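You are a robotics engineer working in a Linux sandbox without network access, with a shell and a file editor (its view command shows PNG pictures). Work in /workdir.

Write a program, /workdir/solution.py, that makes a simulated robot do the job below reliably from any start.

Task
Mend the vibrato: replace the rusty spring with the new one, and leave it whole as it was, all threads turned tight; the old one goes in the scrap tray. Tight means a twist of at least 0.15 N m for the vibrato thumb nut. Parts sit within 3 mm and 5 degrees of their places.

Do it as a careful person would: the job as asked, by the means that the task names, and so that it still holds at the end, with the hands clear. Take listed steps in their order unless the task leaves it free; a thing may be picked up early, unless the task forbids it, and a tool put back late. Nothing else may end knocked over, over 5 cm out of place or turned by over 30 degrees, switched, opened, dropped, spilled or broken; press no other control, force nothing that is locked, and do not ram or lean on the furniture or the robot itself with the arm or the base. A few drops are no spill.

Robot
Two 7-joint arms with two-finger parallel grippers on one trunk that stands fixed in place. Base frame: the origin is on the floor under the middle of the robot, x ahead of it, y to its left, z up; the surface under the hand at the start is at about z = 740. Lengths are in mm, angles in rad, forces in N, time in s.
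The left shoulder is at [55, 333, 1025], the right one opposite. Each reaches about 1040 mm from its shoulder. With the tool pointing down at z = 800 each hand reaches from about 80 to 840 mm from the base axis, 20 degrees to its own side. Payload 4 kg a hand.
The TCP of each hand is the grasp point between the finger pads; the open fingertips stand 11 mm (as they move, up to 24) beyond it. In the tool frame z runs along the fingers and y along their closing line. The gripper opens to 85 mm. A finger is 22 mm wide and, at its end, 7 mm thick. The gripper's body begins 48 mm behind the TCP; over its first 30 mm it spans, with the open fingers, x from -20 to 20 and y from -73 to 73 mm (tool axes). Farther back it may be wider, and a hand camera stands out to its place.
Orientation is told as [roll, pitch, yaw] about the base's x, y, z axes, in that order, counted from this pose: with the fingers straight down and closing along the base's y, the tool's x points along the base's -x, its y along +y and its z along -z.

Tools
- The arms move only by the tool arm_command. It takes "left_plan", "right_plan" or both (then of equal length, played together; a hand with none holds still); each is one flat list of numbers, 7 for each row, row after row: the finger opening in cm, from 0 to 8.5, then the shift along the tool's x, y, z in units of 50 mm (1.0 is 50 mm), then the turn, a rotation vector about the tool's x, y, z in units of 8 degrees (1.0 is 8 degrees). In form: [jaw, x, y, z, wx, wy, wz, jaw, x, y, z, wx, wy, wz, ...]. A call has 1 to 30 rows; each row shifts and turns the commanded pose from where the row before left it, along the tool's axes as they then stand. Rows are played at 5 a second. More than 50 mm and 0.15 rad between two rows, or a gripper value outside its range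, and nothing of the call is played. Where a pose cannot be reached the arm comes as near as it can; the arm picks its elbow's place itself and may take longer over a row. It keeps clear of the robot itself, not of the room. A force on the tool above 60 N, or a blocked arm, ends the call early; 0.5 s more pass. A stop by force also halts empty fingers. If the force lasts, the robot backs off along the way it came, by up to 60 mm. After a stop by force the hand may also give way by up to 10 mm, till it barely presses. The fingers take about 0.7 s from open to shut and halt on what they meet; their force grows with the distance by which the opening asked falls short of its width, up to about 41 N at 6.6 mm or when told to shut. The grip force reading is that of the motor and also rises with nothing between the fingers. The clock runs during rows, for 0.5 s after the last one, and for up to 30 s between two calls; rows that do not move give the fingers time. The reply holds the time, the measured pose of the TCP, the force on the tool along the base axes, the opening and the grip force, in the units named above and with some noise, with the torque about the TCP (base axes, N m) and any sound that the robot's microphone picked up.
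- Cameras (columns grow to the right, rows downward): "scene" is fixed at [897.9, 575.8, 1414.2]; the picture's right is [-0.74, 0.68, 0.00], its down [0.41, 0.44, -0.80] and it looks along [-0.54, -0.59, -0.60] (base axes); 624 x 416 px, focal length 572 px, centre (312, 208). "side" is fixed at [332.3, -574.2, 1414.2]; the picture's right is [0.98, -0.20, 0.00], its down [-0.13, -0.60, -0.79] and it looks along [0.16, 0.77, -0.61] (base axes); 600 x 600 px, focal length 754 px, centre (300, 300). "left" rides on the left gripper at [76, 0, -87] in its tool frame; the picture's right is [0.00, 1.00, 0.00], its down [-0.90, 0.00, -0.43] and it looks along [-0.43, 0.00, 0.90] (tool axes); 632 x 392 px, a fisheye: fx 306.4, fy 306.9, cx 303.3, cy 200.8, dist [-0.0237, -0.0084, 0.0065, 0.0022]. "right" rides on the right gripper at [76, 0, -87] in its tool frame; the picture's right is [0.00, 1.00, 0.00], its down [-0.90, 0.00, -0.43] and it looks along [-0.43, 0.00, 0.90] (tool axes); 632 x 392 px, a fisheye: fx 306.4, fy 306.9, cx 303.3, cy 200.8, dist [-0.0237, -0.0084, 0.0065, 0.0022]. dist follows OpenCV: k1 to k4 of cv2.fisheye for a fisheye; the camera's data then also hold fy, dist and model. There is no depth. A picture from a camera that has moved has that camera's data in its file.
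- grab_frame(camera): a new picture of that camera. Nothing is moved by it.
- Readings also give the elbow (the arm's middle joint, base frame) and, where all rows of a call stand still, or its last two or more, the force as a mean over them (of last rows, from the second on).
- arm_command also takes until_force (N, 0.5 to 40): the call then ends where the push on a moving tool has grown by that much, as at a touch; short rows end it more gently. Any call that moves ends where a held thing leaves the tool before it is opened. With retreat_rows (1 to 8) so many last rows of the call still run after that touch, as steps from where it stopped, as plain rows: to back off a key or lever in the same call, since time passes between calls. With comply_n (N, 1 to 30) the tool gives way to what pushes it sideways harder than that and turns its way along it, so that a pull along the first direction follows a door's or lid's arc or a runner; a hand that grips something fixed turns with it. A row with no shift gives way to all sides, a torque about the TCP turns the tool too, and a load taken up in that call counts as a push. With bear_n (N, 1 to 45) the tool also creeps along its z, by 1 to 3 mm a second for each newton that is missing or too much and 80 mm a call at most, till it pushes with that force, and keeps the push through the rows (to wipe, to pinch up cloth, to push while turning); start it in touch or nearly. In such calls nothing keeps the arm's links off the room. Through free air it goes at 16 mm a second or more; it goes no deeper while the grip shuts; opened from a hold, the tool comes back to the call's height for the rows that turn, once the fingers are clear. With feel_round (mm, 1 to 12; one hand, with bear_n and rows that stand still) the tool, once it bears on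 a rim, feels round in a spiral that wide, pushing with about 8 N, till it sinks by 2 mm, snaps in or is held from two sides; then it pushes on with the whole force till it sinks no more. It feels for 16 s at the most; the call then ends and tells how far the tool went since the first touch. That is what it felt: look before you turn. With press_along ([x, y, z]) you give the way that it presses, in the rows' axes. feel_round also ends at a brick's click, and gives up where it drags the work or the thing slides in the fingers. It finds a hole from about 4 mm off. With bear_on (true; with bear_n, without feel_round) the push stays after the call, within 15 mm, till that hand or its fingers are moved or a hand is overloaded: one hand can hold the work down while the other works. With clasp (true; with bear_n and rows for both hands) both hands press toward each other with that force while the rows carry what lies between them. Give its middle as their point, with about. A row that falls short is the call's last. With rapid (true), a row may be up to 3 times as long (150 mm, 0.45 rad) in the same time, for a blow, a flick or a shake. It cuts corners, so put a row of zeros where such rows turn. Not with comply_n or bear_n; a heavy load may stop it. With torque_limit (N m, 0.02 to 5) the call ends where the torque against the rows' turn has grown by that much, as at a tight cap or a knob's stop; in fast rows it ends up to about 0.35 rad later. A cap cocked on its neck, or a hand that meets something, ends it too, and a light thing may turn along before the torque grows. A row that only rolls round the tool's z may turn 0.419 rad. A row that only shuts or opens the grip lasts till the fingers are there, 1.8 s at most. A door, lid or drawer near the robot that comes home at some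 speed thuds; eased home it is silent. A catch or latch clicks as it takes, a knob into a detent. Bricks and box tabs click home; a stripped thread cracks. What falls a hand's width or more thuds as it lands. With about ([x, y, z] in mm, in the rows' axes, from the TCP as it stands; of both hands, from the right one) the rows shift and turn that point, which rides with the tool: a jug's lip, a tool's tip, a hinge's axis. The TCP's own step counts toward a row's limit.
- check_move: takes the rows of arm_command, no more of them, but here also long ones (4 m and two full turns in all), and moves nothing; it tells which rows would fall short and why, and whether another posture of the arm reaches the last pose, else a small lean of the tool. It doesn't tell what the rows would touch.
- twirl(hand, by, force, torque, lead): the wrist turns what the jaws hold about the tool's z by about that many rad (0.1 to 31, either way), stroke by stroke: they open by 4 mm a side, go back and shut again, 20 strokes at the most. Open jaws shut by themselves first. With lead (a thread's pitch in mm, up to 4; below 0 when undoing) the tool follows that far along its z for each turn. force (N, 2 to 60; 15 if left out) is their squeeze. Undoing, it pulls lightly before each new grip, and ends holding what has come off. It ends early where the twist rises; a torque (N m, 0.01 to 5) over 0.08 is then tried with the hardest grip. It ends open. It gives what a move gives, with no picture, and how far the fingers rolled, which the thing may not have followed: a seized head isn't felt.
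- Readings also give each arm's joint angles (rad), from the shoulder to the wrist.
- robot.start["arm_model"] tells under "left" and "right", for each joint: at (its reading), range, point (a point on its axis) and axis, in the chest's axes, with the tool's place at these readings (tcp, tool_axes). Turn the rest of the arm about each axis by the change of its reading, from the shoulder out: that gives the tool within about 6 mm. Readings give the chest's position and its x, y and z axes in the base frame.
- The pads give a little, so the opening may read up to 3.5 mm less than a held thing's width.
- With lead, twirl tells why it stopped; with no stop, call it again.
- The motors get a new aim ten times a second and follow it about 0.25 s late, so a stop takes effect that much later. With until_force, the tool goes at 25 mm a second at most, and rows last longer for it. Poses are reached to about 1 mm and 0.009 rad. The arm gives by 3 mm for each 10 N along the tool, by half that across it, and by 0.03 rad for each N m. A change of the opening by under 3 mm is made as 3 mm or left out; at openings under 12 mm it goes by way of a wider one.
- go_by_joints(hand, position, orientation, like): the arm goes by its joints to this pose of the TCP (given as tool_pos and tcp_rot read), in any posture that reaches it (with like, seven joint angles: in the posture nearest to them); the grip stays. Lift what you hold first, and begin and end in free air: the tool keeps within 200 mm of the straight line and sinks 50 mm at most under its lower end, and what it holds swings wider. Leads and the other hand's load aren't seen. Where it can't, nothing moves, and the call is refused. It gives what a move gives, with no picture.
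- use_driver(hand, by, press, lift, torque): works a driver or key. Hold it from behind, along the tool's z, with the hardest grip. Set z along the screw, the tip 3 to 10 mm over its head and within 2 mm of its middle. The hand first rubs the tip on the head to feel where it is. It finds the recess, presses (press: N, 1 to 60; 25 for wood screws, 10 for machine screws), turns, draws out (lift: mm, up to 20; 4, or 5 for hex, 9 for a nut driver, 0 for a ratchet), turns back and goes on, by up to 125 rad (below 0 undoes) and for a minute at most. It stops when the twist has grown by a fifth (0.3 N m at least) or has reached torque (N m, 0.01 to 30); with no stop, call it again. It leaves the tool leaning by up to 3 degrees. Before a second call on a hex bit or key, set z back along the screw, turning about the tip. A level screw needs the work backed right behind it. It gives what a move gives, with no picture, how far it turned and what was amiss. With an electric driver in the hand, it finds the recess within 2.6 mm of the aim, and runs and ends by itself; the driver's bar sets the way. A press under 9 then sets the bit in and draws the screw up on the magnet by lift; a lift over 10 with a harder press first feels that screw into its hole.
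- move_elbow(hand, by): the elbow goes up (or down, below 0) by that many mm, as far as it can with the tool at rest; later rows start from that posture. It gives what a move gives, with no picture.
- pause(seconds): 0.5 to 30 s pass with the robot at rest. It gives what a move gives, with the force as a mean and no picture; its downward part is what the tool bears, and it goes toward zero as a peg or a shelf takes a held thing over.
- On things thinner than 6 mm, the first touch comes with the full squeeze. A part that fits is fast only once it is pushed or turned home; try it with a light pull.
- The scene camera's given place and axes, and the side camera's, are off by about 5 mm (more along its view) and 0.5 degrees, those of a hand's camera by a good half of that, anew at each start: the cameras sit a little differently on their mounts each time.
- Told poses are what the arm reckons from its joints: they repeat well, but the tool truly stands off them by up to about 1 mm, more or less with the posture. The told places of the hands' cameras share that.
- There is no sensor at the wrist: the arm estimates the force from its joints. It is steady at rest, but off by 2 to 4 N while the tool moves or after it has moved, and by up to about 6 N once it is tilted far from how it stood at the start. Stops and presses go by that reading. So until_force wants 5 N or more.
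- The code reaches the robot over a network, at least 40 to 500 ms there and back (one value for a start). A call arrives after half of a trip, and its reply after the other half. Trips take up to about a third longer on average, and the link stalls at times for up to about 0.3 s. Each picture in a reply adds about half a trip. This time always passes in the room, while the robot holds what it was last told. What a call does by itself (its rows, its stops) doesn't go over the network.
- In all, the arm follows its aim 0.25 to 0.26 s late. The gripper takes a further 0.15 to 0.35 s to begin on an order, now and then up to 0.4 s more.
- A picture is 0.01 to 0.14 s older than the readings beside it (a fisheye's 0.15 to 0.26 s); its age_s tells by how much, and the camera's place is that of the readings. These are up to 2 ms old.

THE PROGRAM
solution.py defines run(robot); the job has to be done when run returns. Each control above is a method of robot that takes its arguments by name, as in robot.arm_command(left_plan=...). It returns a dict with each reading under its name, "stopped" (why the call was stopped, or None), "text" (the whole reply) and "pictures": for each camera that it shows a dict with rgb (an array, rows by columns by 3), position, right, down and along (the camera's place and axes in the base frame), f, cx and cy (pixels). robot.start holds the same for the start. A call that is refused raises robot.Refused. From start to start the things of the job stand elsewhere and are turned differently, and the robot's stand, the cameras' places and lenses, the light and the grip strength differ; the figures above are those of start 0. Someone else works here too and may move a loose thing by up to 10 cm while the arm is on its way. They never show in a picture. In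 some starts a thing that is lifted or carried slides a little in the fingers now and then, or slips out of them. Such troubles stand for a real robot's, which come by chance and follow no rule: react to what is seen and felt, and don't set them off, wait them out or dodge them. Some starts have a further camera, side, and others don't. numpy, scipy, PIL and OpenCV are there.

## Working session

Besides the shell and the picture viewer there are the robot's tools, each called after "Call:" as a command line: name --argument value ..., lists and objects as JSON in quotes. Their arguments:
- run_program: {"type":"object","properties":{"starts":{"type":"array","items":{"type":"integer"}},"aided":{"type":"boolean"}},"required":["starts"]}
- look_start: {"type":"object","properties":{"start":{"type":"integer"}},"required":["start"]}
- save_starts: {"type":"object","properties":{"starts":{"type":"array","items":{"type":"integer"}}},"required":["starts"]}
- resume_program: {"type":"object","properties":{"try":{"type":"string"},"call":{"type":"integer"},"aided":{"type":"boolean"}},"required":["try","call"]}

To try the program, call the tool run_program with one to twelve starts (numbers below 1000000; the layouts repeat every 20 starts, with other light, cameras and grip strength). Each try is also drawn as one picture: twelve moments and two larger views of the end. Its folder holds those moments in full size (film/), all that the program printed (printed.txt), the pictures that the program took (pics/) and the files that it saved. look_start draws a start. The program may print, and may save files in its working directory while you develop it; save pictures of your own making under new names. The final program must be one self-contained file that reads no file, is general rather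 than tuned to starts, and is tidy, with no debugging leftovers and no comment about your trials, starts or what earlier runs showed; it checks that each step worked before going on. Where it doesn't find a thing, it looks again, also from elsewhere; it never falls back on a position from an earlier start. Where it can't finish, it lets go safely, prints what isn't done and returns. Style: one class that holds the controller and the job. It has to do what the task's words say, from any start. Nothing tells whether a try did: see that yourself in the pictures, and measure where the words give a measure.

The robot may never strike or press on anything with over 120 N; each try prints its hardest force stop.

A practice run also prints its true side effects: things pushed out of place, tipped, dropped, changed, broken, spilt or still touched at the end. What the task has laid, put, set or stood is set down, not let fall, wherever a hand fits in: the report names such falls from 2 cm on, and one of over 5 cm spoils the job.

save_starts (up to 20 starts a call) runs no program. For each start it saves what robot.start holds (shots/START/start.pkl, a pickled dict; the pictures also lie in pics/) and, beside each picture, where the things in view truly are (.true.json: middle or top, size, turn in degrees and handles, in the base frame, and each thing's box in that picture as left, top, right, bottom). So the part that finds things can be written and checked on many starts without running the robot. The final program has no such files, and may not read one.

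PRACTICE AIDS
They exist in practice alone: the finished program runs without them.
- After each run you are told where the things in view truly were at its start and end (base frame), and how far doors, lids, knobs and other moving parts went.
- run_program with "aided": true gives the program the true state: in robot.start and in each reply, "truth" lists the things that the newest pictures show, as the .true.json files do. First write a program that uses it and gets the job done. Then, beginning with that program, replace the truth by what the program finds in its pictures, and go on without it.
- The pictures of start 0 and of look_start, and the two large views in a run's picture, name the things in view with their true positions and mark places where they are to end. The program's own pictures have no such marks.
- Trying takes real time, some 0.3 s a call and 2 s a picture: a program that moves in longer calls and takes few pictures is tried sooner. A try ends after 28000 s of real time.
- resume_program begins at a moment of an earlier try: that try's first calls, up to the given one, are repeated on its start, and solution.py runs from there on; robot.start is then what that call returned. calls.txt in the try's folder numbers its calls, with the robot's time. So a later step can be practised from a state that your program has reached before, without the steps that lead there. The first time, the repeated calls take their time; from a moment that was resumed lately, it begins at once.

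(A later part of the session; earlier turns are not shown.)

```bash
cd /workdir/dev; sed -n 1,460p sol.py
```

```text
"""Mend the vibrato: swap its rusty spring for the new one and tighten it again.

The right hand does the work and its camera does the seeing. The left hand is
a rest under the tail of the handle, which tips over once the nut is loose.

A pose is [x, y, z, yaw, pitch, roll] in the base frame (mm, rad). A hand's own
z points from the fingers to the wrist, its camera sits on its -x side. The
vibrato's own frame lies on the mat under the stud, with x toward the tail.
"""
from collections import Counter
from itertools import product
from types import SimpleNamespace

import cv2
import numpy as np
from scipy.spatial.transform import Rotation

X, Y, Z, YAW, PITCH, ROLL = range(6)
QUARTER = np.pi / 2


# ---------------------------------------------------------------- geometry

def wrap(angle, period=2 * np.pi):
    return (angle + period / 2) % period - period / 2


def ramp(value, zero, one):
    return np.clip((value - zero) / (one - zero), 0, 1)


def make_pose(position, yaw=0.0, pitch=0.0):
    return np.array([*position, yaw, pitch, 0.0], float)


def axes(pose):
    (cy, cp, cr), (sy, sp, sr) = np.cos(pose[3:]), np.sin(pose[3:])
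    return np.array([[cy * cp, cy * sp * sr - sy * cr, cy * sp * cr + sy * sr],
                     [sy * cp, sy * sp * sr + cy * cr, sy * sp * cr - cy * sr],
                     [-sp, cp * sr, cp * cr]])


def to_base(pose, points):
    return np.asarray(points, float) @ axes(pose).T + pose[:3]


def to_own(pose, points):
    return (np.asarray(points, float) - pose[:3]) @ axes(pose)


def shifted(pose, x=0.0, y=0.0, z=0.0, yaw=0.0, pitch=0.0, roll=0.0):
    """The pose moved along its own axes and turned further."""
    return np.r_[to_base(pose, (x, y, z)), pose[3:] + (yaw, pitch, roll)]


def raised(pose, by):
    return pose + (0, 0, by, 0, 0, 0)


def apart(a, b):
    return float(np.hypot(a[X] - b[X], a[Y] - b[Y]))


def slab(x, y, half_x, half_y, corner, heights):
    """Points round a rectangle with rounded corners, at each of the heights."""
    turn = (np.arange(32) + 0.5) * np.pi / 16
    ring = np.c_[np.cos(turn), np.sin(turn)]
    ring = np.sign(ring) * (half_x - corner, half_y - corner) + ring * corner + (x, y)
    return np.vstack([np.c_[ring, np.full(32, z)] for z in heights])


def cylinder(radius, height, x=0.0, y=0.0):
    return slab(x, y, radius, radius, radius, (-height / 2, height / 2))


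def arcs(z, *parts):
    """A flat ring of points through arcs, each given as x, y, radius, first and last angle in degrees."""
    return np.array([(x + radius * np.cos(turn), y + radius * np.sin(turn), z)
                     for x, y, radius, *ends in parts for turn in np.radians(np.linspace(*ends, 12))])


def outline(points, pose, eye):
    """Points along the outline of a flat ring or a convex body as the eye sees it; those just behind; just ahead."""
    if np.ptp(points[:, Z]) > 0:
        world = to_base(pose, points)
        flat = (world[:, :2] - eye[:2]) / np.maximum(eye[Z] - world[:, 2:], 1.0)
        points = points[cv2.convexHull((1000 * flat).astype(np.float32), returnPoints=False)[:, 0]]
    ring = np.vstack([points, points[0]])
    run = np.r_[0, np.cumsum(np.linalg.norm(np.diff(ring, axis=0), axis=1))]
    at = np.linspace(0, run[-1], max(48, int(run[-1] / 4)), endpoint=False)
    return [np.column_stack([np.interp(at + lead, run, c, period=run[-1]) for c in ring.T]) for lead in (0, -0.7, 0.7)]


def edge_offsets(image, pixels, normals, reach):
    """Where the image falls most steeply along each normal; whether it does at all; whether the place is in sight."""
    steps = np.arange(-reach - 1.5, reach + 1.6, 0.5)
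    grid = (pixels[:, None] + normals[:, None] * steps[:, None]).astype(np.float32)
    profile = cv2.remap(image, grid[..., 0], grid[..., 1], cv2.INTER_LINEAR, borderValue=np.nan)
    slope = np.nan_to_num(profile[:, :-4] - profile[:, 4:], nan=-1.0)
    best = (slope * (1 - 0.5 * (steps[2:-2] / (reach + 1)) ** 2))[:, 1:-1].argmax(axis=1) + 1
    before, peak, after = (slope[np.arange(len(best)), best + i] for i in (-1, 0, 1))
    between = np.clip(0.25 * (before - after) / np.minimum(before - 2 * peak + after, -1e-6), -0.5, 0.5)
    in_sight = np.isfinite(profile[:, np.abs(steps) <= 3]).all(axis=1)
    return steps[best + 2] + between, in_sight & (peak > 12), in_sight


def solid(image):
    """The feature without cracks, thin lines and small holes."""
    small, large = (cv2.getStructuringElement(cv2.MORPH_ELLIPSE, (size, size)) for size in (5, 7))
    clean = cv2.morphologyEx(cv2.morphologyEx(np.nan_to_num(image), cv2.MORPH_CLOSE, large), cv2.MORPH_OPEN, small)
    _, holes, stats, _ = cv2.connectedComponentsWithStats((clean < 50).astype(np.uint8), connectivity=4)
    clean[(holes > 0) & (stats[holes, cv2.CC_STAT_AREA] < 2000)] = 100
    return np.where(np.isnan(image), np.nan, cv2.morphologyEx(clean, cv2.MORPH_OPEN, large))


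def finger_reach(jaw):
    """How far the fingertips stand beyond the TCP at this opening."""
    return 57.15 * np.sqrt(1 - (0.656 - (85 - jaw) / 114.3) ** 2) - 33.1


def finger_points(jaw, side):
    tip, face = -finger_reach(jaw), jaw / 2
    profile = [(11, face, tip), (11, face + 7, tip), (11, face, tip + 16), (11, face + 13, tip + 16),
               (11, face, tip + 34), (11, face + 14, tip + 34), (14, face + 32, tip + 42),
               (20, min(face + 38, 73), tip + 56), (20, 70, 66), (20, 8, 45)]
    return np.array([(k * half, side * y, z) for half, y, z in profile for k in (-1, 0, 1)])


def hand_points(jaw):
    """Points on the fingers, the camera and the wrist."""
    body = [(-63, 15, 89), (-89, 15, 77), (-100, 15, 102), (66, 20, 77), (38, 30, 62), (-38, 30, 62), (-78, 48, 147)]
    body += [(x, 35, z) for x in (-45, 45) for z in (120, 200, 280, 350)]
    body = [(x, k * y, z) for x, y, z in body for k in (-1, 0, 1)]
    return np.vstack([finger_points(jaw, -1), finger_points(jaw, 1), body])


# ------------------------------------------------- the things, by their size

TABLE_Z = 740.0
BOARD_HEIGHT = 13.0
STUD_TOP = 81.0
THREAD_LENGTH, THREAD_PITCH = 7.0, 1.0
TRAY_FLOOR, TRAY_RIM = 4.0, 26.0

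# Convex pieces, each with the picture feature that is high inside it.
SLOTS = [slab(-65, y, 12.9, 4.8, 4.7, (36,)) for y in (-46, -26, -6)]
VIBRATO = [(slab(5, -26, 99.9, 59.9, 1, (4, 28.6)), "warm"), (slab(-12.9, -26, 75.2, 44.2, 13, (36,)), "bright"),
           *[(slot, "dark") for slot in SLOTS]]
NUT_IN_PLACE = [(slab(0, 0, 11, 11, 11, (83, 84)), "cool")]
# Boxes: x, y, half length, half width, top. Parts can lie on the first two.
VIBRATO_BOXES = [(5, -26, 100, 60, 30), (-13, -26, 75, 44, 36), (-33, -34, 10, 32, 55), (50, -28, 10, 38, 55),
                 (-34, 1, 8, 8, 76), (0, 0, 4, 4, STUD_TOP)]
REST_BOXES = [(165, 0, 40, 36, 100), (330, 0, 150, 75, 260)]
TRAY_WALLS = [(k * 52, 0, 3, 43, TRAY_RIM) for k in (-1, 1)] + [(0, k * 40, 55, 3, TRAY_RIM) for k in (-1, 1)]

NUT, HANDLE, CAP, OLD, NEW, TRAY = "thumb nut", "handle", "spring cap", "rusty spring", "new spring", "scrap tray"
# width: between the fingers; level: of its underside when on the stud; grip: where it is held, along its own x.
THINGS = {
    NUT: SimpleNamespace(pieces=[cylinder(11, 11)], colour="pale grey", width=21.5, height=12, level=74, grip=0),
    CAP: SimpleNamespace(pieces=[cylinder(14, 5.5)], colour="dark grey", width=28, height=6, level=62, grip=0),
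    OLD: SimpleNamespace(pieces=[cylinder(12, 26)], colour="rust", width=24, height=26, level=36, grip=0),
    NEW: SimpleNamespace(pieces=[cylinder(12, 26)], colour="grey", width=24, height=26, level=36, grip=0),
    HANDLE: SimpleNamespace(pieces=[slab(-21, 1, 20.5, 9, 7, (-3, 3)), cylinder(12, 6), slab(73, 0, 64, 8, 7, (-3, 3))],
                            colour="brass", width=15, height=6, level=68, grip=35),
    TRAY: SimpleNamespace(pieces=[slab(0, 0, 55, 42.5, 7, (-13, 13))], colour="red", height=26, grip=0),
}
# Where parts are best laid aside, in the vibrato's frame.
BERTHS = {HANDLE: (70, 98), NUT: (-58, 85), CAP: (-125, 20)}
HANDLE_TAIL = slab(100, 0, 22, 2, 1, (3,))
HANDLE_FACE = arcs(3, (128, 0, 9, -114, 114), (0, 0, 12, 36, 127), (-34, 2, 7.5, 92, 268), (0, 0, 12, 228, 324))

# ------------------------------------------------------------------ the robot

TOOL_AXES = np.diag([-1.0, 1.0, -1.0])
WRIST = (0, 0, 310)
NEAREST, REACH = 190.0, 722.0
# Where each hand waits: position, yaw and the arm's joint angles.
STANDBY = {"left": ([400, 430, 1100], QUARTER, [-1.2, 0.7, -1.6, 1.6, 0.6, 1.6, 1.2]),
           "right": ([400, -200, 1100], 0.0, [-0.1, 0.25, -0.6, 1.5, 0.15, 1.5, 2.6])}
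REST_PITCH = np.radians(65)
MAX_TILT = np.radians(45)
SAG = np.radians(14)
STROKE = 3 * QUARTER
TOUCH, PULL = 6.0, 5.2
TWIST = 0.25

CELL = 2.0
GRID = np.stack(np.meshgrid(np.arange(100, 900, CELL), np.arange(-600, 600, CELL)), axis=-1)


class VibratoMender:
    """InterruptedError means that a step has to be taken again, RuntimeError that the job cannot go on."""

    def __init__(self, robot):
        self.robot = robot
        self.reading = dict(robot.start)
        self.aim = {hand: self.measured(hand) for hand in ("left", "right")}
        self.jaw = {hand: min(self.reading[hand + "_grip_width"], 85.0) for hand in self.aim}
        self.shoulder = np.add(self.reading["chest position"], robot.start["arm_model"]["right"]["point"][1])
        self.mount = np.zeros(6)        # how the right camera truly sits: shift and turn in its own axes
        self.site = None                # the vibrato's pose
        self.board = None               # the work board as a box
        self.rest = None                # the vibrato's pose that the left hand has been set for
        self.stack = [OLD, CAP, HANDLE, NUT]
        self.loose = {}                 # where things lie, or have a place kept for them
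        self.held = None
        self.failures = []              # where the part that is sought was not found after all
        self.regrasps = Counter()       # how often each part was set down for a better grasp
        self.nut_axis = None            # which way the top of a lying nut points, if known
        self.nut_rise = 0.0             # how far the nut has been turned up its thread
        self.bare_mat = np.zeros(GRID.shape[:2], bool)
        self.low_ground = np.zeros(GRID.shape[:2], bool)
        self.wall_distance = np.full(GRID.shape[:2], 1000.0)

    # ------------------------------------------------------------- moving

    def measured(self, hand="right"):
        return np.array([*self.reading[hand + "_tool_pos"], *self.reading[hand + "_tcp_rot"][::-1]], float)

    def wrist_angle(self, goal):
        """The right wrist's last joint, with the elbow straight up, after turning straight to the goal's yaw."""
        now, then = (pose[YAW] + np.pi - np.arctan2(*(to_base(pose, WRIST) - self.shoulder)[1::-1])
                     for pose in (self.aim["right"], goal))
        joint = self.reading["right_joint angles"][6]
        return joint + wrap(now - joint) + then - now

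    def unwound(self, goal):
        """The same pose, with the whole turns in its yaw that keep the right wrist within its range."""
        angle = self.wrist_angle(goal)
        return goal + (0, 0, 0, wrap(angle) - angle, 0, 0)

    def stretch(self, pose):
        return np.linalg.norm(to_base(pose, WRIST) - self.shoulder)

    def reachable(self, goal):
        return self.stretch(goal) < REACH and abs(wrap(self.wrist_angle(goal))) < 2.85 - abs(goal[PITCH])

    @staticmethod
    def rows(start, goal, jaw, step, most=np.inf):
        """The rows of a plan for a straight move."""
        way = goal - start
        length = np.linalg.norm(way[:3])
        only_rolls = length < 3 and np.abs([*start[PITCH:], *goal[PITCH:]]).max() < 1e-6
        needed = max(length / step, np.linalg.norm(way[3:]) / (0.4 if only_rolls else 0.14))
        count = int(np.clip(np.ceil(needed), 1, most))
        frames = [axes(start + way * i / count) @ TOOL_AXES for i in range(count + 1)]
        return [[jaw / 10, *(way[:3] @ a / count / 50), *(Rotation.from_matrix(a.T @ b).as_rotvec() / np.radians(8))]
                for a, b in zip(frames, frames[1:])]

    def move(self, goal=None, jaw=None, hand="right", step=45.0, wait=0, loaded=False, via=(), **options):
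        """Go straight to a pose. Tells whether the hand got there without a stop."""
        start = self.aim[hand]
        goal = start if goal is None else np.array(goal, float)
        self.jaw[hand] = self.jaw[hand] if jaw is None else jaw
        path = [start, *via] + [goal] * (1 + wait)
        rows = [row for a, b in zip(path, path[1:]) for row in self.rows(a, b, self.jaw[hand], step)]
        for first in range(0, len(rows), 30):
            plan = [float(value) for row in rows[first:first + 30] for value in row]
            self.reading.update(self.robot.arm_command(**{hand + "_plan": plan}, **options))
            stopped, short = self.reading["stopped"], "out of reach" in self.reading["text"]
            if stopped or short:
                break
        here = self.measured(hand)
        here[YAW] = goal[YAW] + wrap(here[YAW] - goal[YAW])
        way, error = goal - start, here - goal
        if stopped and not short and "row's line" in stopped and np.abs(way[3:]).max() < 0.02:
            self.aim[hand] = start + way * ((here - start)[:3] @ way[:3]) / max(way[:3] @ way[:3], 1e-9)
        elif stopped or short:
            self.aim[hand] = here
        elif loaded:
            self.aim[hand] = goal
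        else:
            slack = np.array([0.6, 0.6, 0.6, 0.012, 0.012, 0.012])
            self.aim[hand] = goal + error - np.clip(error, -slack, slack)
        self.check_still_held()
        return not (stopped or short)

    def check_still_held(self):
        """Notice a part that has slipped out. Over the stud it has most likely fallen onto it."""
        if self.held and self.reading["right_grip_width"] < self.held.width - 3.5:
            name, pose = self.held.name, self.held_pose(self.measured())
            self.held = self.nut_axis = None
            if name not in self.stack and apart(pose, self.site) < 5:
                self.stack.append(name)
                self.nut_rise = THREAD_LENGTH
            elif name not in self.stack:
                self.loose[name] = pose
            self.move(jaw=self.jaw["right"] + 16, wait=5)
            raise InterruptedError(f"the {name} slipped out of the fingers")

    def lower(self, goal, step=1.5, expected=None):
        """Sink until something is touched, and give the height of the touch, or None if the goal is reached.

        The force reading wanders, so a touch counts only where it was expected or when it is felt twice.
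        """
        last = None
        for _ in range(8):
            unstopped = self.move(goal, step=step, until_force=TOUCH, loaded=True)
            height = self.measured()[Z]
            if unstopped:
                return height if height > goal[Z] + 2 else None
            if (expected is not None and height < expected + 1.2) or (last is not None and last - height < 0.8):
                break
            last, step = height, 1.0
        return height

    def route(self, start, goal, jaw):
        """The turning points of a way that clears everything: straight, or round a corner if that is much better."""
        def along(points):
            return [pose for a, b in zip(points, points[1:])
                    for pose in np.linspace(a, b, 2 + int(apart(a, b) / 6 + np.abs(b - a)[3:].sum() / 0.06))]

        body, boxes = self.right_hand_points(jaw), self.obstacles()
        corners = [(goal[X], start[Y]), (start[X], goal[Y]), (min(start[X], goal[X]) - 80, start[Y])]
        routes = []
        for corner in [[]] + [[np.r_[place, start[Z:]]] for place in corners]:
            route = np.array([start, *corner, goal])
            route[:, Z] = 0.0
            route[:, Z] = max(self.headroom(to_base(pose, body), boxes) for pose in along(route))
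            route[[0, -1], Z] = np.maximum(route[0, Z], (start[Z], goal[Z]))
            too_far = max(0.0, max(self.stretch(pose) for pose in along(route)) - REACH - 10)
            routes.append((route[:, Z].mean() + 30 * len(corner) + 20 * too_far, route))
            if routes[0][0] < max(start[Z], goal[Z]) + 30:
                break
        return min(routes, key=lambda option: option[0])[1]

    def travel(self, goal, jaw=None):
        """Bring the right hand to a pose: up, across and down. A wrist that has flipped over is righted first."""
        if self.reading["right_joint angles"][5] < 0 and not self.held:
            self.rise()
            self.stand_by("right", self.jaw["right"])
        here, goal = self.aim["right"], self.unwound(goal)
        jaw = self.jaw["right"] if jaw is None else jaw
        step = 25.0 if self.held else 45.0
        if apart(here, goal) > 3 or np.abs(goal - here)[3:].max() > 0.05:
            first, *others = self.route(here, goal, max(jaw, self.jaw["right"]))
            if first[Z] > here[Z] + 1:
                self.move_fully(first, step=step)
            for pose in others:
                if np.abs(pose - goal).max() > 1:
                    self.move_fully(pose, jaw, step=step)
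        self.move_fully(self.unwound(goal), jaw, step=step, wait=1)

    def move_fully(self, goal, jaw=None, hand="right", **options):
        if not self.move(goal, jaw, hand, **options):
            raise InterruptedError(f"the {hand} hand did not get where it was sent")

    def rise(self):
        self.move(raised(self.aim["right"], max(0, self.site[Z] + 190 - self.aim["right"][Z])))

    def stand_by(self, hand, jaw):
        """Bring an arm into a posture that leaves its joints room for the work."""
        position, yaw, posture = STANDBY[hand]
        for shift in ((0, 0, 0), (-50, 0, 60), (40, 0, 80)):
            place = np.add(position, shift).tolist()
            self.move(make_pose(place, self.aim[hand][YAW]), jaw, hand)
            try:
                self.reading.update(self.robot.go_by_joints(hand=hand, position=place, orientation=[0, 0, yaw],
                                                            like=posture))
            except self.robot.Refused:
                continue
            self.aim[hand] = self.measured(hand)
            return

    # ------------------------------------------------------ what stands where

    def on_stud(self, name):
        return raised(self.site, THINGS[name].level + THINGS[name].height / 2)

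    def where(self, name):
        return self.on_stud(name) if name in self.stack else self.loose.get(name)

    def held_pose(self, hand):
        return shifted(hand, *self.held.offset, yaw=self.held.yaw, pitch=self.held.pitch)

    def right_hand_points(self, jaw):
        points = hand_points(jaw)
        if self.held:
            points = np.vstack([points, to_base(self.held_pose(np.zeros(6)), self.body(self.held.name))])
        return points

    @staticmethod
    def body(name):
        points = np.vstack(THINGS[name].pieces)[::2]
        spine = [(x, y, -3) for x in range(-20, 125, 8) for y in (-8, 8)] if name == HANDLE else [(0, 0, 0)]
        return np.vstack([points, spine])

    @staticmethod
    def boxes(pose, sizes):
        """Rows of x, y, yaw, half length, half width and top in the base frame."""
        return [(*to_base(pose, (x, y, 0))[:2], pose[YAW], a, b, pose[Z] + top) for x, y, a, b, top in sizes]

    @staticmethod
    def distances(points, boxes):
        """Level distance from each point to each box, below zero inside it."""
        x, y, yaw, a, b, _ = np.transpose(boxes)
        dx, dy = points[:, :1] - x, points[:, 1:2] - y
        along = np.abs(dx * np.cos(yaw) + dy * np.sin(yaw)) - a
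        across = np.abs(dy * np.cos(yaw) - dx * np.sin(yaw)) - b
        return np.hypot(np.maximum(along, 0), np.maximum(across, 0)) + np.minimum(np.maximum(along, across), 0)

    def floors(self, with_things=True):
        floors = [(0, 0, 0, 1e4, 1e4, self.site[Z] - BOARD_HEIGHT), self.board]
        if with_things:
            floors += self.boxes(self.site, VIBRATO_BOXES[:2])
            if TRAY in self.loose:
                floors += self.boxes(raised(self.loose[TRAY], -TRAY_RIM / 2), [(0, 0, 52, 40, TRAY_FLOOR)])
        return np.array(floors)

    def support(self, position, with_things=True):
        """The height of what a thing with its middle here rests on; so near an edge it can only be on top."""
        floors = self.floors(with_things)
        return floors[self.distances(position[None], floors)[0] < 6, 5].max()

    def obstacles(self, but=None, margin=0.0):
        boxes = [*self.floors(), *self.boxes(self.site, VIBRATO_BOXES[2:])]
        if self.rest is not None:
            boxes += self.boxes(self.rest, REST_BOXES)
        for name in {*self.stack, *self.loose} - {but}:
            pose = self.where(name)
            if name == TRAY:
                boxes += self.boxes(raised(pose, -TRAY_RIM / 2), TRAY_WALLS)
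            else:
                boxes += self.boxes_round(name, pose, margin if name in self.loose else 0)
        return np.array(boxes)

    def boxes_round(self, name, pose, margin=0.0):
        level, sizes = make_pose(pose[:3], pose[YAW]), []
        for piece in THINGS[name].pieces:
            points = to_own(level, to_base(pose, piece))
            low, high = points.min(axis=0), points.max(axis=0)
            sizes.append((*(low + high)[:2] / 2, *((high - low)[:2] / 2 + margin), high[Z]))
        return self.boxes(level, sizes)

    def distance_map(self, boxes):
        return self.distances(GRID.reshape(-1, 2), boxes).min(axis=1).reshape(GRID.shape[:2])

    @staticmethod
    def cells(points):
        index = np.round((points[:, :2] - GRID[0, 0]) / CELL).astype(int)
        return tuple(np.clip(index[:, ::-1], 0, np.subtract(GRID.shape[:2], 1)).T)

    def gap(self, points, boxes):
        """Least level distance from the points to whatever stands higher than they do."""
        to_boxes = np.where(points[:, 2:] < boxes[:, 5], self.distances(points, boxes), np.inf)
        height = points[:, Z] - self.site[Z] + BOARD_HEIGHT
        to_leaflet = np.where(height < 275, self.wall_distance[self.cells(points)] + height / 3, np.inf)
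        return min(to_boxes.min(), to_leaflet.min())

    def headroom(self, points, boxes):
        """How far the points have to be raised to pass over all that is known, and over any loose thing."""
        tops = np.where(self.distances(points, boxes) < 4, boxes[:, 5], self.site[Z] + 30).max(axis=1)
        leaflet = self.site[Z] - BOARD_HEIGHT + np.minimum(3 * (4 - self.wall_distance[self.cells(points)]), 275)
        return (np.maximum(tops, leaflet) + 6 - points[:, Z]).max()

    # ------------------------------------------------------------- seeing

    @staticmethod
    def project(view, points, mount=None):
        mount = view.mount if mount is None else mount
```

```bash
cd /workdir/dev; sed -n 815,1375p sol.py
```

```text
                inside = [view.features[HANDLE][self.covered(view, bodies)] for view in views]
                fill = min(np.nansum(pixels) / (np.isfinite(pixels).sum() + 50) for pixels in inside)
                fits.append((pose, share * ramp(fill, 40, 85) - 0.1 * self.failures_at(pose)))
        pose, score = max(fits, key=lambda fit: fit[1])
        return pose if score > 0.4 else None

    def look_at(self, spot, yaw, height, beyond=30):
        """Bring the camera over a spot, and so the hand beyond it, as far as the arm reaches, and take a picture."""
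        for back, turn in product((0, 30, 60, 100, 150), (0, QUARTER, -QUARTER, np.pi)):
            hand = shifted(make_pose((*spot[:2], self.site[Z] + height), yaw + turn), beyond)
            toward = self.shoulder[:2] - hand[:2]
            hand[:2] += back * toward / np.linalg.norm(toward)
            if self.reachable(hand) and self.gap(to_base(hand, hand_points(60)), self.obstacles()) > 8:
                self.travel(hand, None if self.held else 60)
                break
        return self.look()

    def failures_at(self, pose):
        return sum(apart(pose, place) < 8 for place in self.failures)

    def find(self, name):
        """Look for a loose thing: where it was seen last, from several sides, and then all over the table."""
        last = self.loose.get(name, self.site)
        yaw = last[YAW] if name == HANDLE else self.aim["right"][YAW]
        middle = shifted(last, THINGS[name].grip)
        close = 185 if name == TRAY else 125
        lookouts = [(middle, yaw, close), (middle, yaw + QUARTER, 190), (middle, yaw - QUARTER, 190)]
        lookouts += [(shifted(self.site, x, y), self.site[YAW] + turn, 200) for turn in (0, QUARTER, -QUARTER)
                     for x, y in ((-150, 60), (-150, -140), (30, -140), (60, 90), (-330, 0))]
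        checked = []
        for count, (spot, yaw, height) in enumerate(lookouts):
            if name == HANDLE and count == 1:
                pose = self.handle_on_vibrato()
                if pose is not None:
                    self.loose[name] = pose
                    return pose
            for closer in range(3):
                view = self.look_at(spot, yaw, height, 60 if height == close and name not in (HANDLE, TRAY) else 30)
                found = [(share - 0.3 * self.failures_at(pose), pose) for pose, share in self.detect(name, view)
                         if sum(apart(pose, other) < 10 for _, other in checked) < 2]
                if not found:
                    break
                score, pose = max(found, key=lambda fit: fit[0] - apart(fit[1], spot) / 600)
                middle = shifted(pose, THINGS[name].grip)
                if closer > 0 or height == close and apart(middle, spot) < 25:
                    score *= apart(middle, view.eye) < 0.8 * (view.eye[Z] - pose[Z])
                    checked.append((score, self.which_side_up(pose, view) if name == NUT else pose))
                    if score > 0.6:
                        self.loose[name] = checked[-1][1]
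                        return self.loose[name]
                spot, yaw, height = middle, (pose[YAW] if name == HANDLE else yaw + QUARTER * (height == close)), close
        if not any(score > 0 for score, _ in checked):
            raise RuntimeError(f"the {name} is nowhere to be seen")
        self.loose[name] = max(checked, key=lambda fit: fit[0])[1]
        return self.loose[name]

    def which_side_up(self, pose, view):
        """A standing nut that shows its hole is upside down."""
        if pose[PITCH] == 0:
            rings = [self.project(view, to_base(pose, slab(0, 0, r, r, r, (6,)))) for r in (1.5, 7)]
            hole, face = np.median(cv2.remap(view.light, *cv2.split(np.float32(rings)), cv2.INTER_NEAREST), axis=1)
            if hole < 0.7 * face:
                return make_pose(pose[:3], pose[YAW], np.pi)
        return pose

    # ------------------------------------------------- picking and placing

    @staticmethod
    def grasp_pose(name, pose, yaw, tilt, room):
        """The hand's pose for a grasp whose lowest finger corner stays within this much under the part's middle."""
        sine, cosine = abs(np.sin(tilt)), np.cos(tilt)
        depth = np.clip((room - 11 * sine) / cosine, min(1, room), 4)
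        aside = max(0.0, 11 - (room - depth * cosine) / sine) * np.sign(tilt) if sine > 0.05 else 0.0
        at = make_pose(to_base(pose, (THINGS[name].grip, 0, 0)), yaw, tilt)
        return shifted(at, -aside, 0, finger_reach(THINGS[name].width) - depth)

    def ways_to_hold(self, name, pose):
        """Yaws of the hand that suit the part as it lies, each with the part's pitch and yaw as the hand sees them."""
        if name == HANDLE:
            return [(pose[YAW] + turn, pose[PITCH], turn) for turn in (0.0, np.pi)]
        if abs(np.sin(pose[PITCH])) < 0.1:
            return [(self.site[YAW] + k * np.pi / 12, pose[PITCH], 0.0) for k in range(24)]
        ways = [(pose[YAW] + turn, wrap(pose[PITCH] * np.cos(turn), np.pi), 0.0) for turn in (0, np.pi)]
        ways = [(yaw, abs(pitch) if abs(pitch) > 1.2 else pitch, 0.0) for yaw, pitch, _ in ways]
        if name == NUT and self.nut_axis is not None:
            ways = [(yaw, pitch * np.sign(self.nut_axis[:2] @ (np.cos(yaw), np.sin(yaw))), 0.0)
                    for yaw, pitch, _ in ways]
        return ways + [(pose[YAW] + turn, pose[PITCH], -turn) for turn in (QUARTER, -QUARTER)]

    def plan_grasp(self, name, pose):
        """The grasp with room for the fingers that leaves the part most nearly upright in the hand."""
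        thing, boxes = THINGS[name], self.obstacles(but=name)
        middle, upright = to_base(pose, (thing.grip, 0, 0)), abs(np.sin(pose[PITCH])) < 0.5
        half = thing.height / 2 if upright and name != HANDLE else thing.width / 2
        room = max(min(middle[Z] - self.support(middle), half) - 1, 2.0)
        depths = {room, 2.0} if name == HANDLE else {room, 1.0, min(room, 3 - thing.height / 4)}
        plans = []
        for yaw, pitch, turn in self.ways_to_hold(name, pose):
            width = thing.height if abs(np.sin(turn)) > 0.5 else thing.width
            tilts = {0.0} if turn else {0.0, np.clip(pitch, -0.4, MAX_TILT), 0.4}
            asides = (0, 15, 30, -12) if name == HANDLE else (0, 4, -4)
            for tilt, depth, spare, aside in product(tilts, depths, (14, 8), asides):
                hand = shifted(self.grasp_pose(name, pose, yaw, tilt, depth), aside)
                if not self.reachable(hand) or not (upright or depth > 0):
                    continue
                gap = min(self.gap(to_base(raised(hand, lift), hand_points(width + spare)), boxes) for lift in (0, 20))
                lean = 0.0 if name == OLD and not tilt else abs(wrap(pitch - tilt)) + abs(turn)
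                cost = (12 * lean + 4 * (lean > 0.05) - min(gap, 6) + (room - depth) / 4 + (14 - spare) / 3
                        + 6 * bool(aside) + 0.6 * abs(self.unwound(hand)[YAW] - self.aim["right"][YAW]))
                if gap > 1:
                    plans.append(SimpleNamespace(cost=cost, hand=hand, jaw=width + spare, width=width,
                                                 yaw=turn, pitch=wrap(pitch - tilt)))
        for plan in sorted(plans, key=lambda plan: plan.cost)[:12]:
            if plan.hand[PITCH] == 0 or self.arm_can_reach(plan.hand):
                return plan
        self.failures.append(pose)
        raise InterruptedError(f"there is no room to grasp the {name}")

    def arm_can_reach(self, goal):
        start, goal = self.aim["right"], self.unwound(goal)
        over = make_pose((*goal[:2], max(start[Z], goal[Z] + 80)), goal[YAW], goal[PITCH])
        jaw = self.jaw["right"]
        rows = self.rows(start, over, jaw, 45, most=25) + self.rows(over, goal, jaw, 45, most=5)
        reply = self.robot.check_move(right_plan=[float(value) for row in rows for value in row])
        return "short" not in reply["text"]

    def close_on(self, name, pose, width=None, yaw=0.0, pitch=0.0):
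        """Shut the fingers on a part that is believed to have this pose. Tells whether they found it."""
        width = THINGS[name].width if width is None else width
        self.move(jaw=width - 8, loaded=True)
        if abs(self.reading["right_grip_width"] - width) > 2.5:
            self.move(jaw=width + 16, loaded=True)
            return False
        offset = to_own(self.measured(), pose[:3]) * (1, 0, 1)
        self.held = SimpleNamespace(name=name, width=width, offset=offset, yaw=yaw, pitch=pitch, to_be_parked=False)
        self.loose.pop(name, None)
        return True

    def let_go(self):
        name, pose = self.held.name, self.held_pose(self.measured())
        jaw, self.held = self.held.width + 13, None
        self.move(jaw=jaw, loaded=True, wait=1)
        return name, pose

    def pick_up(self, name):
        """One try at a loose part: find it, look again from close by, grasp it and lift it. Gives its old pose."""
        pose = self.find(name)
        plan = self.plan_grasp(name, pose)
        self.travel(raised(plan.hand, THINGS[name].height / 2 + 22), plan.jaw)
        view = self.look()
        near, share = self.fit_resting(name, self.model(name, view), pose, view)
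        if share < 0.45 or apart(near, pose) > 5:
            self.failures.append(pose)
            if self.failures_at(pose) < 2:
                raise InterruptedError(f"the {name} is not where it was a moment ago")
            near = pose
        hand = self.unwound(plan.hand)
        hand[:2] += (shifted(near, THINGS[name].grip) - shifted(pose, THINGS[name].grip))[:2]
        hand[YAW] += wrap(near[YAW] - pose[YAW])
        self.move_fully(raised(hand, THINGS[name].height / 2 + 10))
        touch = self.lower(hand, step=2.5, expected=hand[Z] + 0.5)
        blocked = touch is not None and touch > hand[Z] + 3
        if blocked or not self.close_on(name, near, plan.width, plan.yaw, plan.pitch):
            self.move(raised(self.aim["right"], 40))
            self.failures.append(pose)
            raise InterruptedError(f"the fingers missed the {name}")
        self.failures = []
        self.bare_mat |= (self.distance_map(self.boxes_round(name, near)) < 6) & (self.distance_map([self.board]) < -6)
        self.move_fully(raised(self.aim["right"], 12), step=6)
        return near

    def fetch(self, name):
        """Take a loose part so that it sits upright in the hand, standing it up first if need be."""
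        for _ in range(6):
            on_the_ground = self.pick_up(name)[Z] < self.site[Z] + THINGS[name].width
            if name == OLD or (on_the_ground and abs(self.held.pitch) < 0.12 and not self.held.yaw):
                return
            self.park()
        raise RuntimeError(f"the {name} would not stand up")

    def free_spot(self, margin):
        """A pose of the hand at which its part rests on bare mat, as nearly upright as the wrist allows."""
        held, here = self.held, self.aim["right"]
        goal = 0.0 if abs(held.pitch) < 1.2 else np.copysign(QUARTER, held.pitch)
        tilt = 0.0 if abs(held.pitch) < 0.12 or held.yaw else np.clip(goal - held.pitch, -MAX_TILT, MAX_TILT)
        part = to_base(make_pose(held.offset, held.yaw, held.pitch), self.body(held.name))
        fingers, boxes = hand_points(held.width + 14), self.obstacles(margin=margin)
        room = CELL * cv2.distanceTransform(self.bare_mat.astype(np.uint8), cv2.DIST_L2, 5)
        roomy = room[::4, ::4] > 22
        spots, berth = GRID[::4, ::4][roomy], shifted(self.site, *BERTHS[held.name]) if held.name in BERTHS else here
        costs = np.linalg.norm(spots - berth[:2], axis=1) - 3 * np.minimum(room[::4, ::4][roomy], 40)
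        options = []
        for yaw in self.site[YAW] + QUARTER * np.arange(4):
            level = make_pose((0, 0, 0), yaw, tilt)
            lowest = min(to_base(level, part)[:, Z].min(), to_base(level, fingers)[:, Z].min())
            shift = to_base(level, held.offset + (THINGS[held.name].grip * np.cos(held.yaw), 0, 0))
            spin = abs(self.unwound(make_pose(here[:3], yaw, tilt))[YAW] - here[YAW]) / 4
            spin += 2 * abs(wrap(yaw + held.yaw - self.site[YAW])) if held.name == HANDLE else 0
            options += [(cost + 40 * spin, make_pose((*(spot - shift[:2]), self.site[Z] - lowest), yaw, tilt))
                        for spot, cost in zip(spots, costs)]
        asked = 0
        for _, hand in sorted(options, key=lambda option: option[0]):
            if room[self.cells(to_base(hand, part))].min() < 10 or not self.reachable(raised(hand, 90)):
                continue
            if self.gap(to_base(raised(hand, 1.5), np.vstack([fingers, part])), boxes) < 7:
                continue
            asked += 1
            if not tilt or (asked % 15 == 1 and self.arm_can_reach(hand)):
                return hand
        return None

    def set_down(self, hand):
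        """Lower the held part until it touches, near this pose of the hand, and let go."""
        self.travel(raised(hand, 20 if self.held.name == HANDLE else 12))
        hand = self.unwound(hand)
        touch = self.lower(raised(hand, -18), step=2, expected=hand[Z] + 0.5)
        if touch is None or touch > hand[Z] + (16 if self.held.name == HANDLE else 9):
            self.held.offset -= (0, 0, self.measured()[Z] - hand[Z]) @ axes(hand)
            self.move(raised(hand, 40))
            self.bare_mat[np.linalg.norm(GRID - hand[:2], axis=-1) < 30] = False
            raise InterruptedError(f"the {self.held.name} has slid in the fingers, or something is in its way")
        name, pose = self.let_go()
        self.loose[name] = pose
        self.nut_axis = axes(pose)[:, 2] if name == NUT and abs(pose[PITCH]) > 1.2 else None
        self.move_fully(raised(self.aim["right"], 35))

    def park(self):
        self.held.to_be_parked = True
        for margin in (22, 8):
            hand = self.free_spot(margin)
            if hand is not None:
                return self.set_down(hand)
        raise RuntimeError(f"there is no free place for the {self.held.name}")

    def scrap(self):
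        """Set the rusty spring down in the middle of the tray."""
        tray = self.loose[TRAY]
        lowest = to_base(self.held_pose(np.zeros(6)), self.body(OLD))[:, Z].min()
        floor = raised(tray, TRAY_FLOOR - TRAY_RIM / 2)
        hands = []
        for turn in QUARTER * np.arange(4):
            hand = shifted(shifted(floor, yaw=turn), *-self.held.offset[:2], -lowest)
            gap = self.gap(to_base(raised(hand, 1), hand_points(38)), self.obstacles())
            if self.reachable(raised(hand, 40)):
                hands.append((min(gap, 8) - abs(self.unwound(hand)[YAW] - self.aim["right"][YAW]), hand))
        if not hands:
            raise RuntimeError("the tray is out of reach")
        hand = max(hands, key=lambda option: option[0])[1]
        self.travel(raised(hand, TRAY_RIM + 5))
        view = self.look()
        near, share = self.fit_resting(TRAY, self.model(TRAY, view), tray, view)
        if (share < 0.45 or apart(near, tray) > 6) and apart(self.find(TRAY), tray) > 6:
            raise InterruptedError("the tray is not where it was")
        self.set_down(hand)
        self.check_scrapped()

    def check_scrapped(self):
        tray, spring = self.find(TRAY), None
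        view = self.look()
        for pose, _ in self.detect(OLD, view):
            if (np.abs(to_own(tray, pose[:3]))[:2] < (45, 33)).all():
                spring = self.loose[OLD] = pose
        if spring is None and (np.abs(to_own(tray, self.find(OLD)[:3]))[:2] > (45, 33)).any():
            raise InterruptedError("the rusty spring is not in the tray")

    # ------------------------------------------------------- the left hand

    def left_hand_away(self):
        if self.rest is not None:
            self.move(raised(self.aim["left"], -8), hand="left")
            self.move(self.aim["left"] + np.r_[axes(self.rest) @ (45, 0, 0), 0, 0, 0], hand="left")
            self.move(self.aim["left"] + np.r_[axes(self.rest) @ (40, 0, 120), 0, 0, 0], hand="left")
            self.rest = None

    def set_rest(self):
        """Bring the shut left fingers just under the tail of the handle; while they bear it, they slide along."""
        rest = shifted(shifted(self.site, 137, 0, THINGS[HANDLE].level - 1.5, pitch=REST_PITCH), 11, 0, 10)
        rest[YAW] = self.aim["left"][YAW] + wrap(rest[YAW] - self.aim["left"][YAW])
        clamped = NUT in self.stack and self.nut_rise == 0
        if clamped or HANDLE not in self.stack:
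            self.left_hand_away()
            for back, up in ((70, 110), (40, -10), (0, -10)):
                self.move_fully(rest + np.r_[axes(self.site) @ (back, 0, up), 0, 0, 0], 0, hand="left")
        self.rest = self.site.copy()
        self.move(rest, hand="left", step=2.5, wait=1)

    # ------------------------------------------------------ work at the stud

    def hand_for(self, name, yaw=None, sag=0.0):
        """The hand's pose when it grasps a part on the stud."""
        thing, part = THINGS[name], shifted(self.on_stud(name), pitch=sag)
        hand = shifted(part, thing.grip, 0, finger_reach(thing.width) - min(thing.height / 2 - 1, 4))
        hand[YAW] = hand[YAW] if yaw is None else yaw
        return self.unwound(hand)

    def stroke_yaw(self, sense):
        """The yaw over the stud from which the wrist can make a whole stroke in this sense."""
        hand = make_pose(self.site[:3], self.aim["right"][YAW])
        return hand[YAW] - sense * STROKE / 2 - self.wrist_angle(hand)

    def hover_over_stud(self, hand_pose, jaw=None):
        """Hover over the pose that hand_pose() gives until the vibrato is seen to stand still."""
        for _ in range(5):
            hand = hand_pose()
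            lowest = to_base(hand, self.right_hand_points(self.jaw["right"] if jaw is None else jaw))[:, Z].min()
            self.travel(raised(hand, self.site[Z] + STUD_TOP + 14 - lowest), jaw)
            if self.check_vibrato():
                return self.unwound(hand_pose())
        raise RuntimeError("the vibrato does not stand still")

    def take_off(self, name):
        """Lift the topmost part off the stud. The handle may have sagged onto the roller."""
        for sag in (0.0, SAG) if name == HANDLE else (0.0,):
            hand = self.hover_over_stud(lambda: self.hand_for(name, sag=sag), THINGS[name].width + 14)
            touch = self.lower(hand, step=4, expected=hand[Z] + 0.5)
            if (touch is None or touch < hand[Z] + 3) and self.close_on(name, self.on_stud(name)):
                self.stack.remove(name)
                return self.lift_off_stud(hand)
        self.not_on_stud(name)

    def not_on_stud(self, name):
        self.move(raised(self.aim["right"], 50))
        self.loose[name] = self.on_stud(name)
        self.stack.remove(name)
        raise InterruptedError(f"the {name} is not on the stud")

    def lift_off_stud(self, hand):
        self.move_fully(raised(hand, STUD_TOP + 7 - THINGS[self.held.name].level), step=4)

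    def nut_is_free(self, hand):
        """Pull lightly: a nut that is still on its thread holds the hand back."""
        before = self.measured()[Z]
        for lift in (2.5, 6.0):
            self.move(raised(hand, lift), wait=2, loaded=True)
            lags = self.measured()[Z] < min(before + 0.85 * lift - 0.2, hand[Z] + lift - 0.8)
            if lags or self.reading["right_wrist_force"][Z] < -PULL:
                self.move(hand, loaded=True)
                return False
        return True

    def turn_nut(self, hand, sense):
        """One stroke with the nut in the fingers, following its thread. Gives the hand's new pose."""
        end = hand + (0, 0, sense * THREAD_PITCH * STROKE / (2 * np.pi), sense * STROKE, 0, 0)
        self.nut_rise = np.clip(self.nut_rise + end[Z] - hand[Z], 0, THREAD_LENGTH)
        self.move_fully(end, loaded=True)
        return end

    def close_on_nut(self, hand):
        return self.close_on(NUT, raised(hand, 4 - finger_reach(THINGS[NUT].width)))

    def unscrew(self):
        """Turn the nut up stroke by stroke; near the end of its thread, try after each whether it lifts off."""
        hand = self.hover_over_stud(lambda: self.hand_for(NUT, self.stroke_yaw(1)), THINGS[NUT].width + 14)
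        hand = raised(hand, self.nut_rise)
        self.lower(hand, step=4, expected=hand[Z] + 0.5)
        if not self.close_on_nut(hand):
            self.not_on_stud(NUT)
        for _ in range(18):
            hand = self.turn_nut(hand, 1)
            if self.nut_rise > THREAD_LENGTH - 2 and self.nut_is_free(hand):
                self.stack.remove(NUT)
                return
            self.let_go()
            hand = shifted(hand, yaw=-STROKE)
            self.move_fully(hand)
            if not self.close_on_nut(hand):
                raise InterruptedError("the nut is not between the fingers")
        raise RuntimeError("the nut does not come off")

    def check_grasp(self):
        """Look at the part in the fingers; set it down again if it has slid or sits off the middle.

        Reflections can shift its outline, so each new grasp of the same part is judged more leniently.
        """
        name, view = self.held.name, self.look()
        pose = self.held_pose(self.measured())
        seen, share = self.fit_resting(name, self.model(name, view), pose, view, (10, 6, 3, 3), (X,))
        slide = to_own(pose, seen[:3])[X]
        off_middle = self.held.offset[X] + THINGS[name].grip + slide
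        has_slid = share > 0.5 and max(abs(slide), abs(off_middle) - 0.5) > 1.5 + 0.6 * self.regrasps[name]
        if has_slid or self.held.to_be_parked:
            self.regrasps[name] += bool(has_slid)
            self.park()
            raise InterruptedError(f"the {name} did not sit well in the fingers")

    def seat_pose(self, yaw):
        """The hand's pose when the part that it holds is home on the stud."""
        home = self.on_stud(self.held.name)
        home[YAW] = yaw
        return shifted(home, *-self.held.offset)

    def feel_way_home(self, home):
        """Lower the held part to its seat. Where it stands on an edge, slide it round in a spiral until it sinks."""
        turns = np.sqrt(np.arange(1, 97) * 4 * np.pi)
        spiral = (0.11 * turns * (np.cos(turns), np.sin(turns))).T
        hand = home.copy()
        for _ in range(4):
            level = self.lower(raised(hand, -5), expected=home[Z])
            if level is None or level < home[Z] + 1.8:
                return level is not None
            for stretch in np.split(spiral, 16):
                path = [make_pose((*(hand[:2] + step), level - 1.5), home[YAW]) for step in stretch]
                self.move(path[-1], via=path[:-1], loaded=True)
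                if self.measured()[Z] < level - 0.8:
                    break
            else:
                return False
            hand[:2] = self.measured()[:2]
        return False

    def put_on(self):
        """Slip the held part over the stud and let go of it once it is home."""
        self.check_grasp()
        name = self.held.name
        home = self.hover_over_stud(lambda: self.seat_pose(self.site[YAW]))
        self.move_fully(raised(home, STUD_TOP - THINGS[name].level + 3), step=4)
        seated = self.feel_way_home(home)
        hand = make_pose((*self.aim["right"][:2], home[Z]), home[YAW])
        if not seated:
            self.lift_off_stud(hand)
            self.park()
            raise InterruptedError(f"the {name} would not go home")
        self.stack.append(self.let_go()[0])
        self.move_fully(raised(hand, STUD_TOP - THINGS[name].level + 11))

    def screw_on(self):
        """Set the nut on the stud and turn it until it has taken the thread."""
        self.check_grasp()
        for aside in (0, 0, 1.2, -1.2):
            hand = shifted(self.hover_over_stud(lambda: self.seat_pose(self.stroke_yaw(-1))), aside, 0, THREAD_LENGTH)
            self.move_fully(raised(hand, 5), step=4)
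            touch = self.lower(raised(hand, -6), step=1.0, expected=hand[Z] - 1)
            if touch is None:
                break
            hand[Z] = touch - 1
            self.stack.append(NUT)
            self.nut_rise = THREAD_LENGTH
            hand = self.turn_nut(hand, -1)
            if not self.nut_is_free(hand):
                self.let_go()
                self.move(raised(hand, 30))
                return
            self.move(hand, loaded=True)
            self.turn_nut(hand, 1)
            self.stack.remove(NUT)
        self.move_fully(raised(self.aim["right"], 12))
        self.park()
        raise InterruptedError("the nut would not take the thread")

    def twirl_nut(self):
        """Turn the nut until the twist is reached and it turns no further. Tells whether it got there."""
        for _ in range(8):
            before = self.measured()[Z]
            self.reading.update(self.robot.twirl(hand="right", by=18.0, force=20, lead=THREAD_PITCH, torque=TWIST))
            self.aim["right"], self.jaw["right"] = self.measured(), self.reading["right_grip_width"]
            self.nut_rise = max(0.0, self.nut_rise + self.aim["right"][Z] - before)
            reason = self.reading["stopped"] or ""
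            if "hold nothing" in reason:
                break
            if "torque asked for" in reason and abs(self.reading["fingers rolled"]) < 0.15:
                return True
        return False

    def tighten(self):
        hand = self.hover_over_stud(lambda: self.hand_for(NUT, self.stroke_yaw(-1)), THINGS[NUT].width + 12)
        hand = raised(hand, self.nut_rise + 0.5)
        touch = self.lower(hand, step=4)
        tight = (touch is None or touch < hand[Z] + 3) and self.twirl_nut()
        self.move_fully(make_pose(raised(self.aim["right"], 30)[:3], self.aim["right"][YAW]))
        if not tight:
            raise InterruptedError("the nut did not come tight")

    def all_is_home(self):
        """See whether the tail of the handle is in line, and feel whether the nut is all the way down."""
        self.hover_over_stud(lambda: self.hand_for(NUT, self.site[YAW] - QUARTER))
        view = self.look()
        self.model(HANDLE, view)
        tail = view.features[HANDLE][self.covered(view, [to_base(self.on_stud(HANDLE), HANDLE_TAIL)])]
        self.nut_rise = max(0.0, self.measure_nut_top() - self.on_stud(NUT)[Z] - THINGS[NUT].height / 2)
        return self.nut_rise < 2 and (tail > 50).sum() >= (tail < 50).sum() / 2

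    # ------------------------------------------------------------- the job

    def get_hold_of(self, name):
        if self.held and name in self.stack:
            self.let_go()
        if self.held:
            return
        if name not in self.stack:
            self.fetch(name)
        elif name == NUT:
            self.unscrew()
        else:
            self.take_off(name)

    def bring(self, name, deliver):
        self.get_hold_of(name)
        deliver()

    def insist(self, step, *arguments):
        """Take a step, and take it again whenever something comes between."""
        for _ in range(14):
            try:
                return step(*arguments)
            except InterruptedError as trouble:
                print(f"Trying again: {trouble}.")
        raise RuntimeError("too many tries went wrong")

    def prepare(self):
        self.take_stock()
        self.hover_over_stud(lambda: self.hand_for(NUT), 36)

    def inspect(self):
        """Check the mended vibrato. If the handle is not home, take it off and put it on once more."""
        if self.all_is_home():
            return
        print("The handle is not home, so it is put on anew.")
        for name, deliver in ((NUT, self.park), (HANDLE, self.park), (HANDLE, self.put_on), (NUT, self.screw_on)):
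            self.insist(self.bring, name, deliver)
        self.insist(self.tighten)
        if not self.insist(self.all_is_home):
            raise RuntimeError("the handle still is not home")

    def withdraw(self):
        """Put down whatever is still held and take both hands clear."""
        try:
            if self.held and self.held.name not in self.stack:
                self.insist(lambda: self.held and self.park())
        except RuntimeError as trouble:
            print(f"Could not lay the part aside: {trouble}.")
        if self.held:
            self.let_go()
        if self.site is not None:
            self.rise()
            self.left_hand_away()

    def run(self):
        steps = [("find the vibrato", self.find_vibrato),
                 ("take stock and support the handle", self.prepare),
                 ("take off the thumb nut", self.bring, NUT, self.park),
                 ("take off the handle", self.bring, HANDLE, self.park),
                 ("take off the spring cap", self.bring, CAP, self.park),
                 ("put the rusty spring in the scrap tray", self.bring, OLD, self.scrap),
                 ("put on the new spring", self.bring, NEW, self.put_on),
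                 ("put the spring cap back", self.bring, CAP, self.put_on),
                 ("put the handle back", self.bring, HANDLE, self.put_on),
                 ("screw the thumb nut on", self.bring, NUT, self.screw_on),
                 ("tighten the thumb nut", self.tighten),
                 ("leave the handle and the nut home", self.inspect)]
        try:
            while steps:
                self.insist(*steps[0][1:])
                steps.pop(0)
            print("The vibrato is mended.")
        except (RuntimeError, self.robot.Refused) as trouble:
            print(f"Stopped: {trouble}. Not done: {'; '.join(step[0] for step in steps)}.")
        self.withdraw()


def run(robot):
    VibratoMender(robot).run()
```

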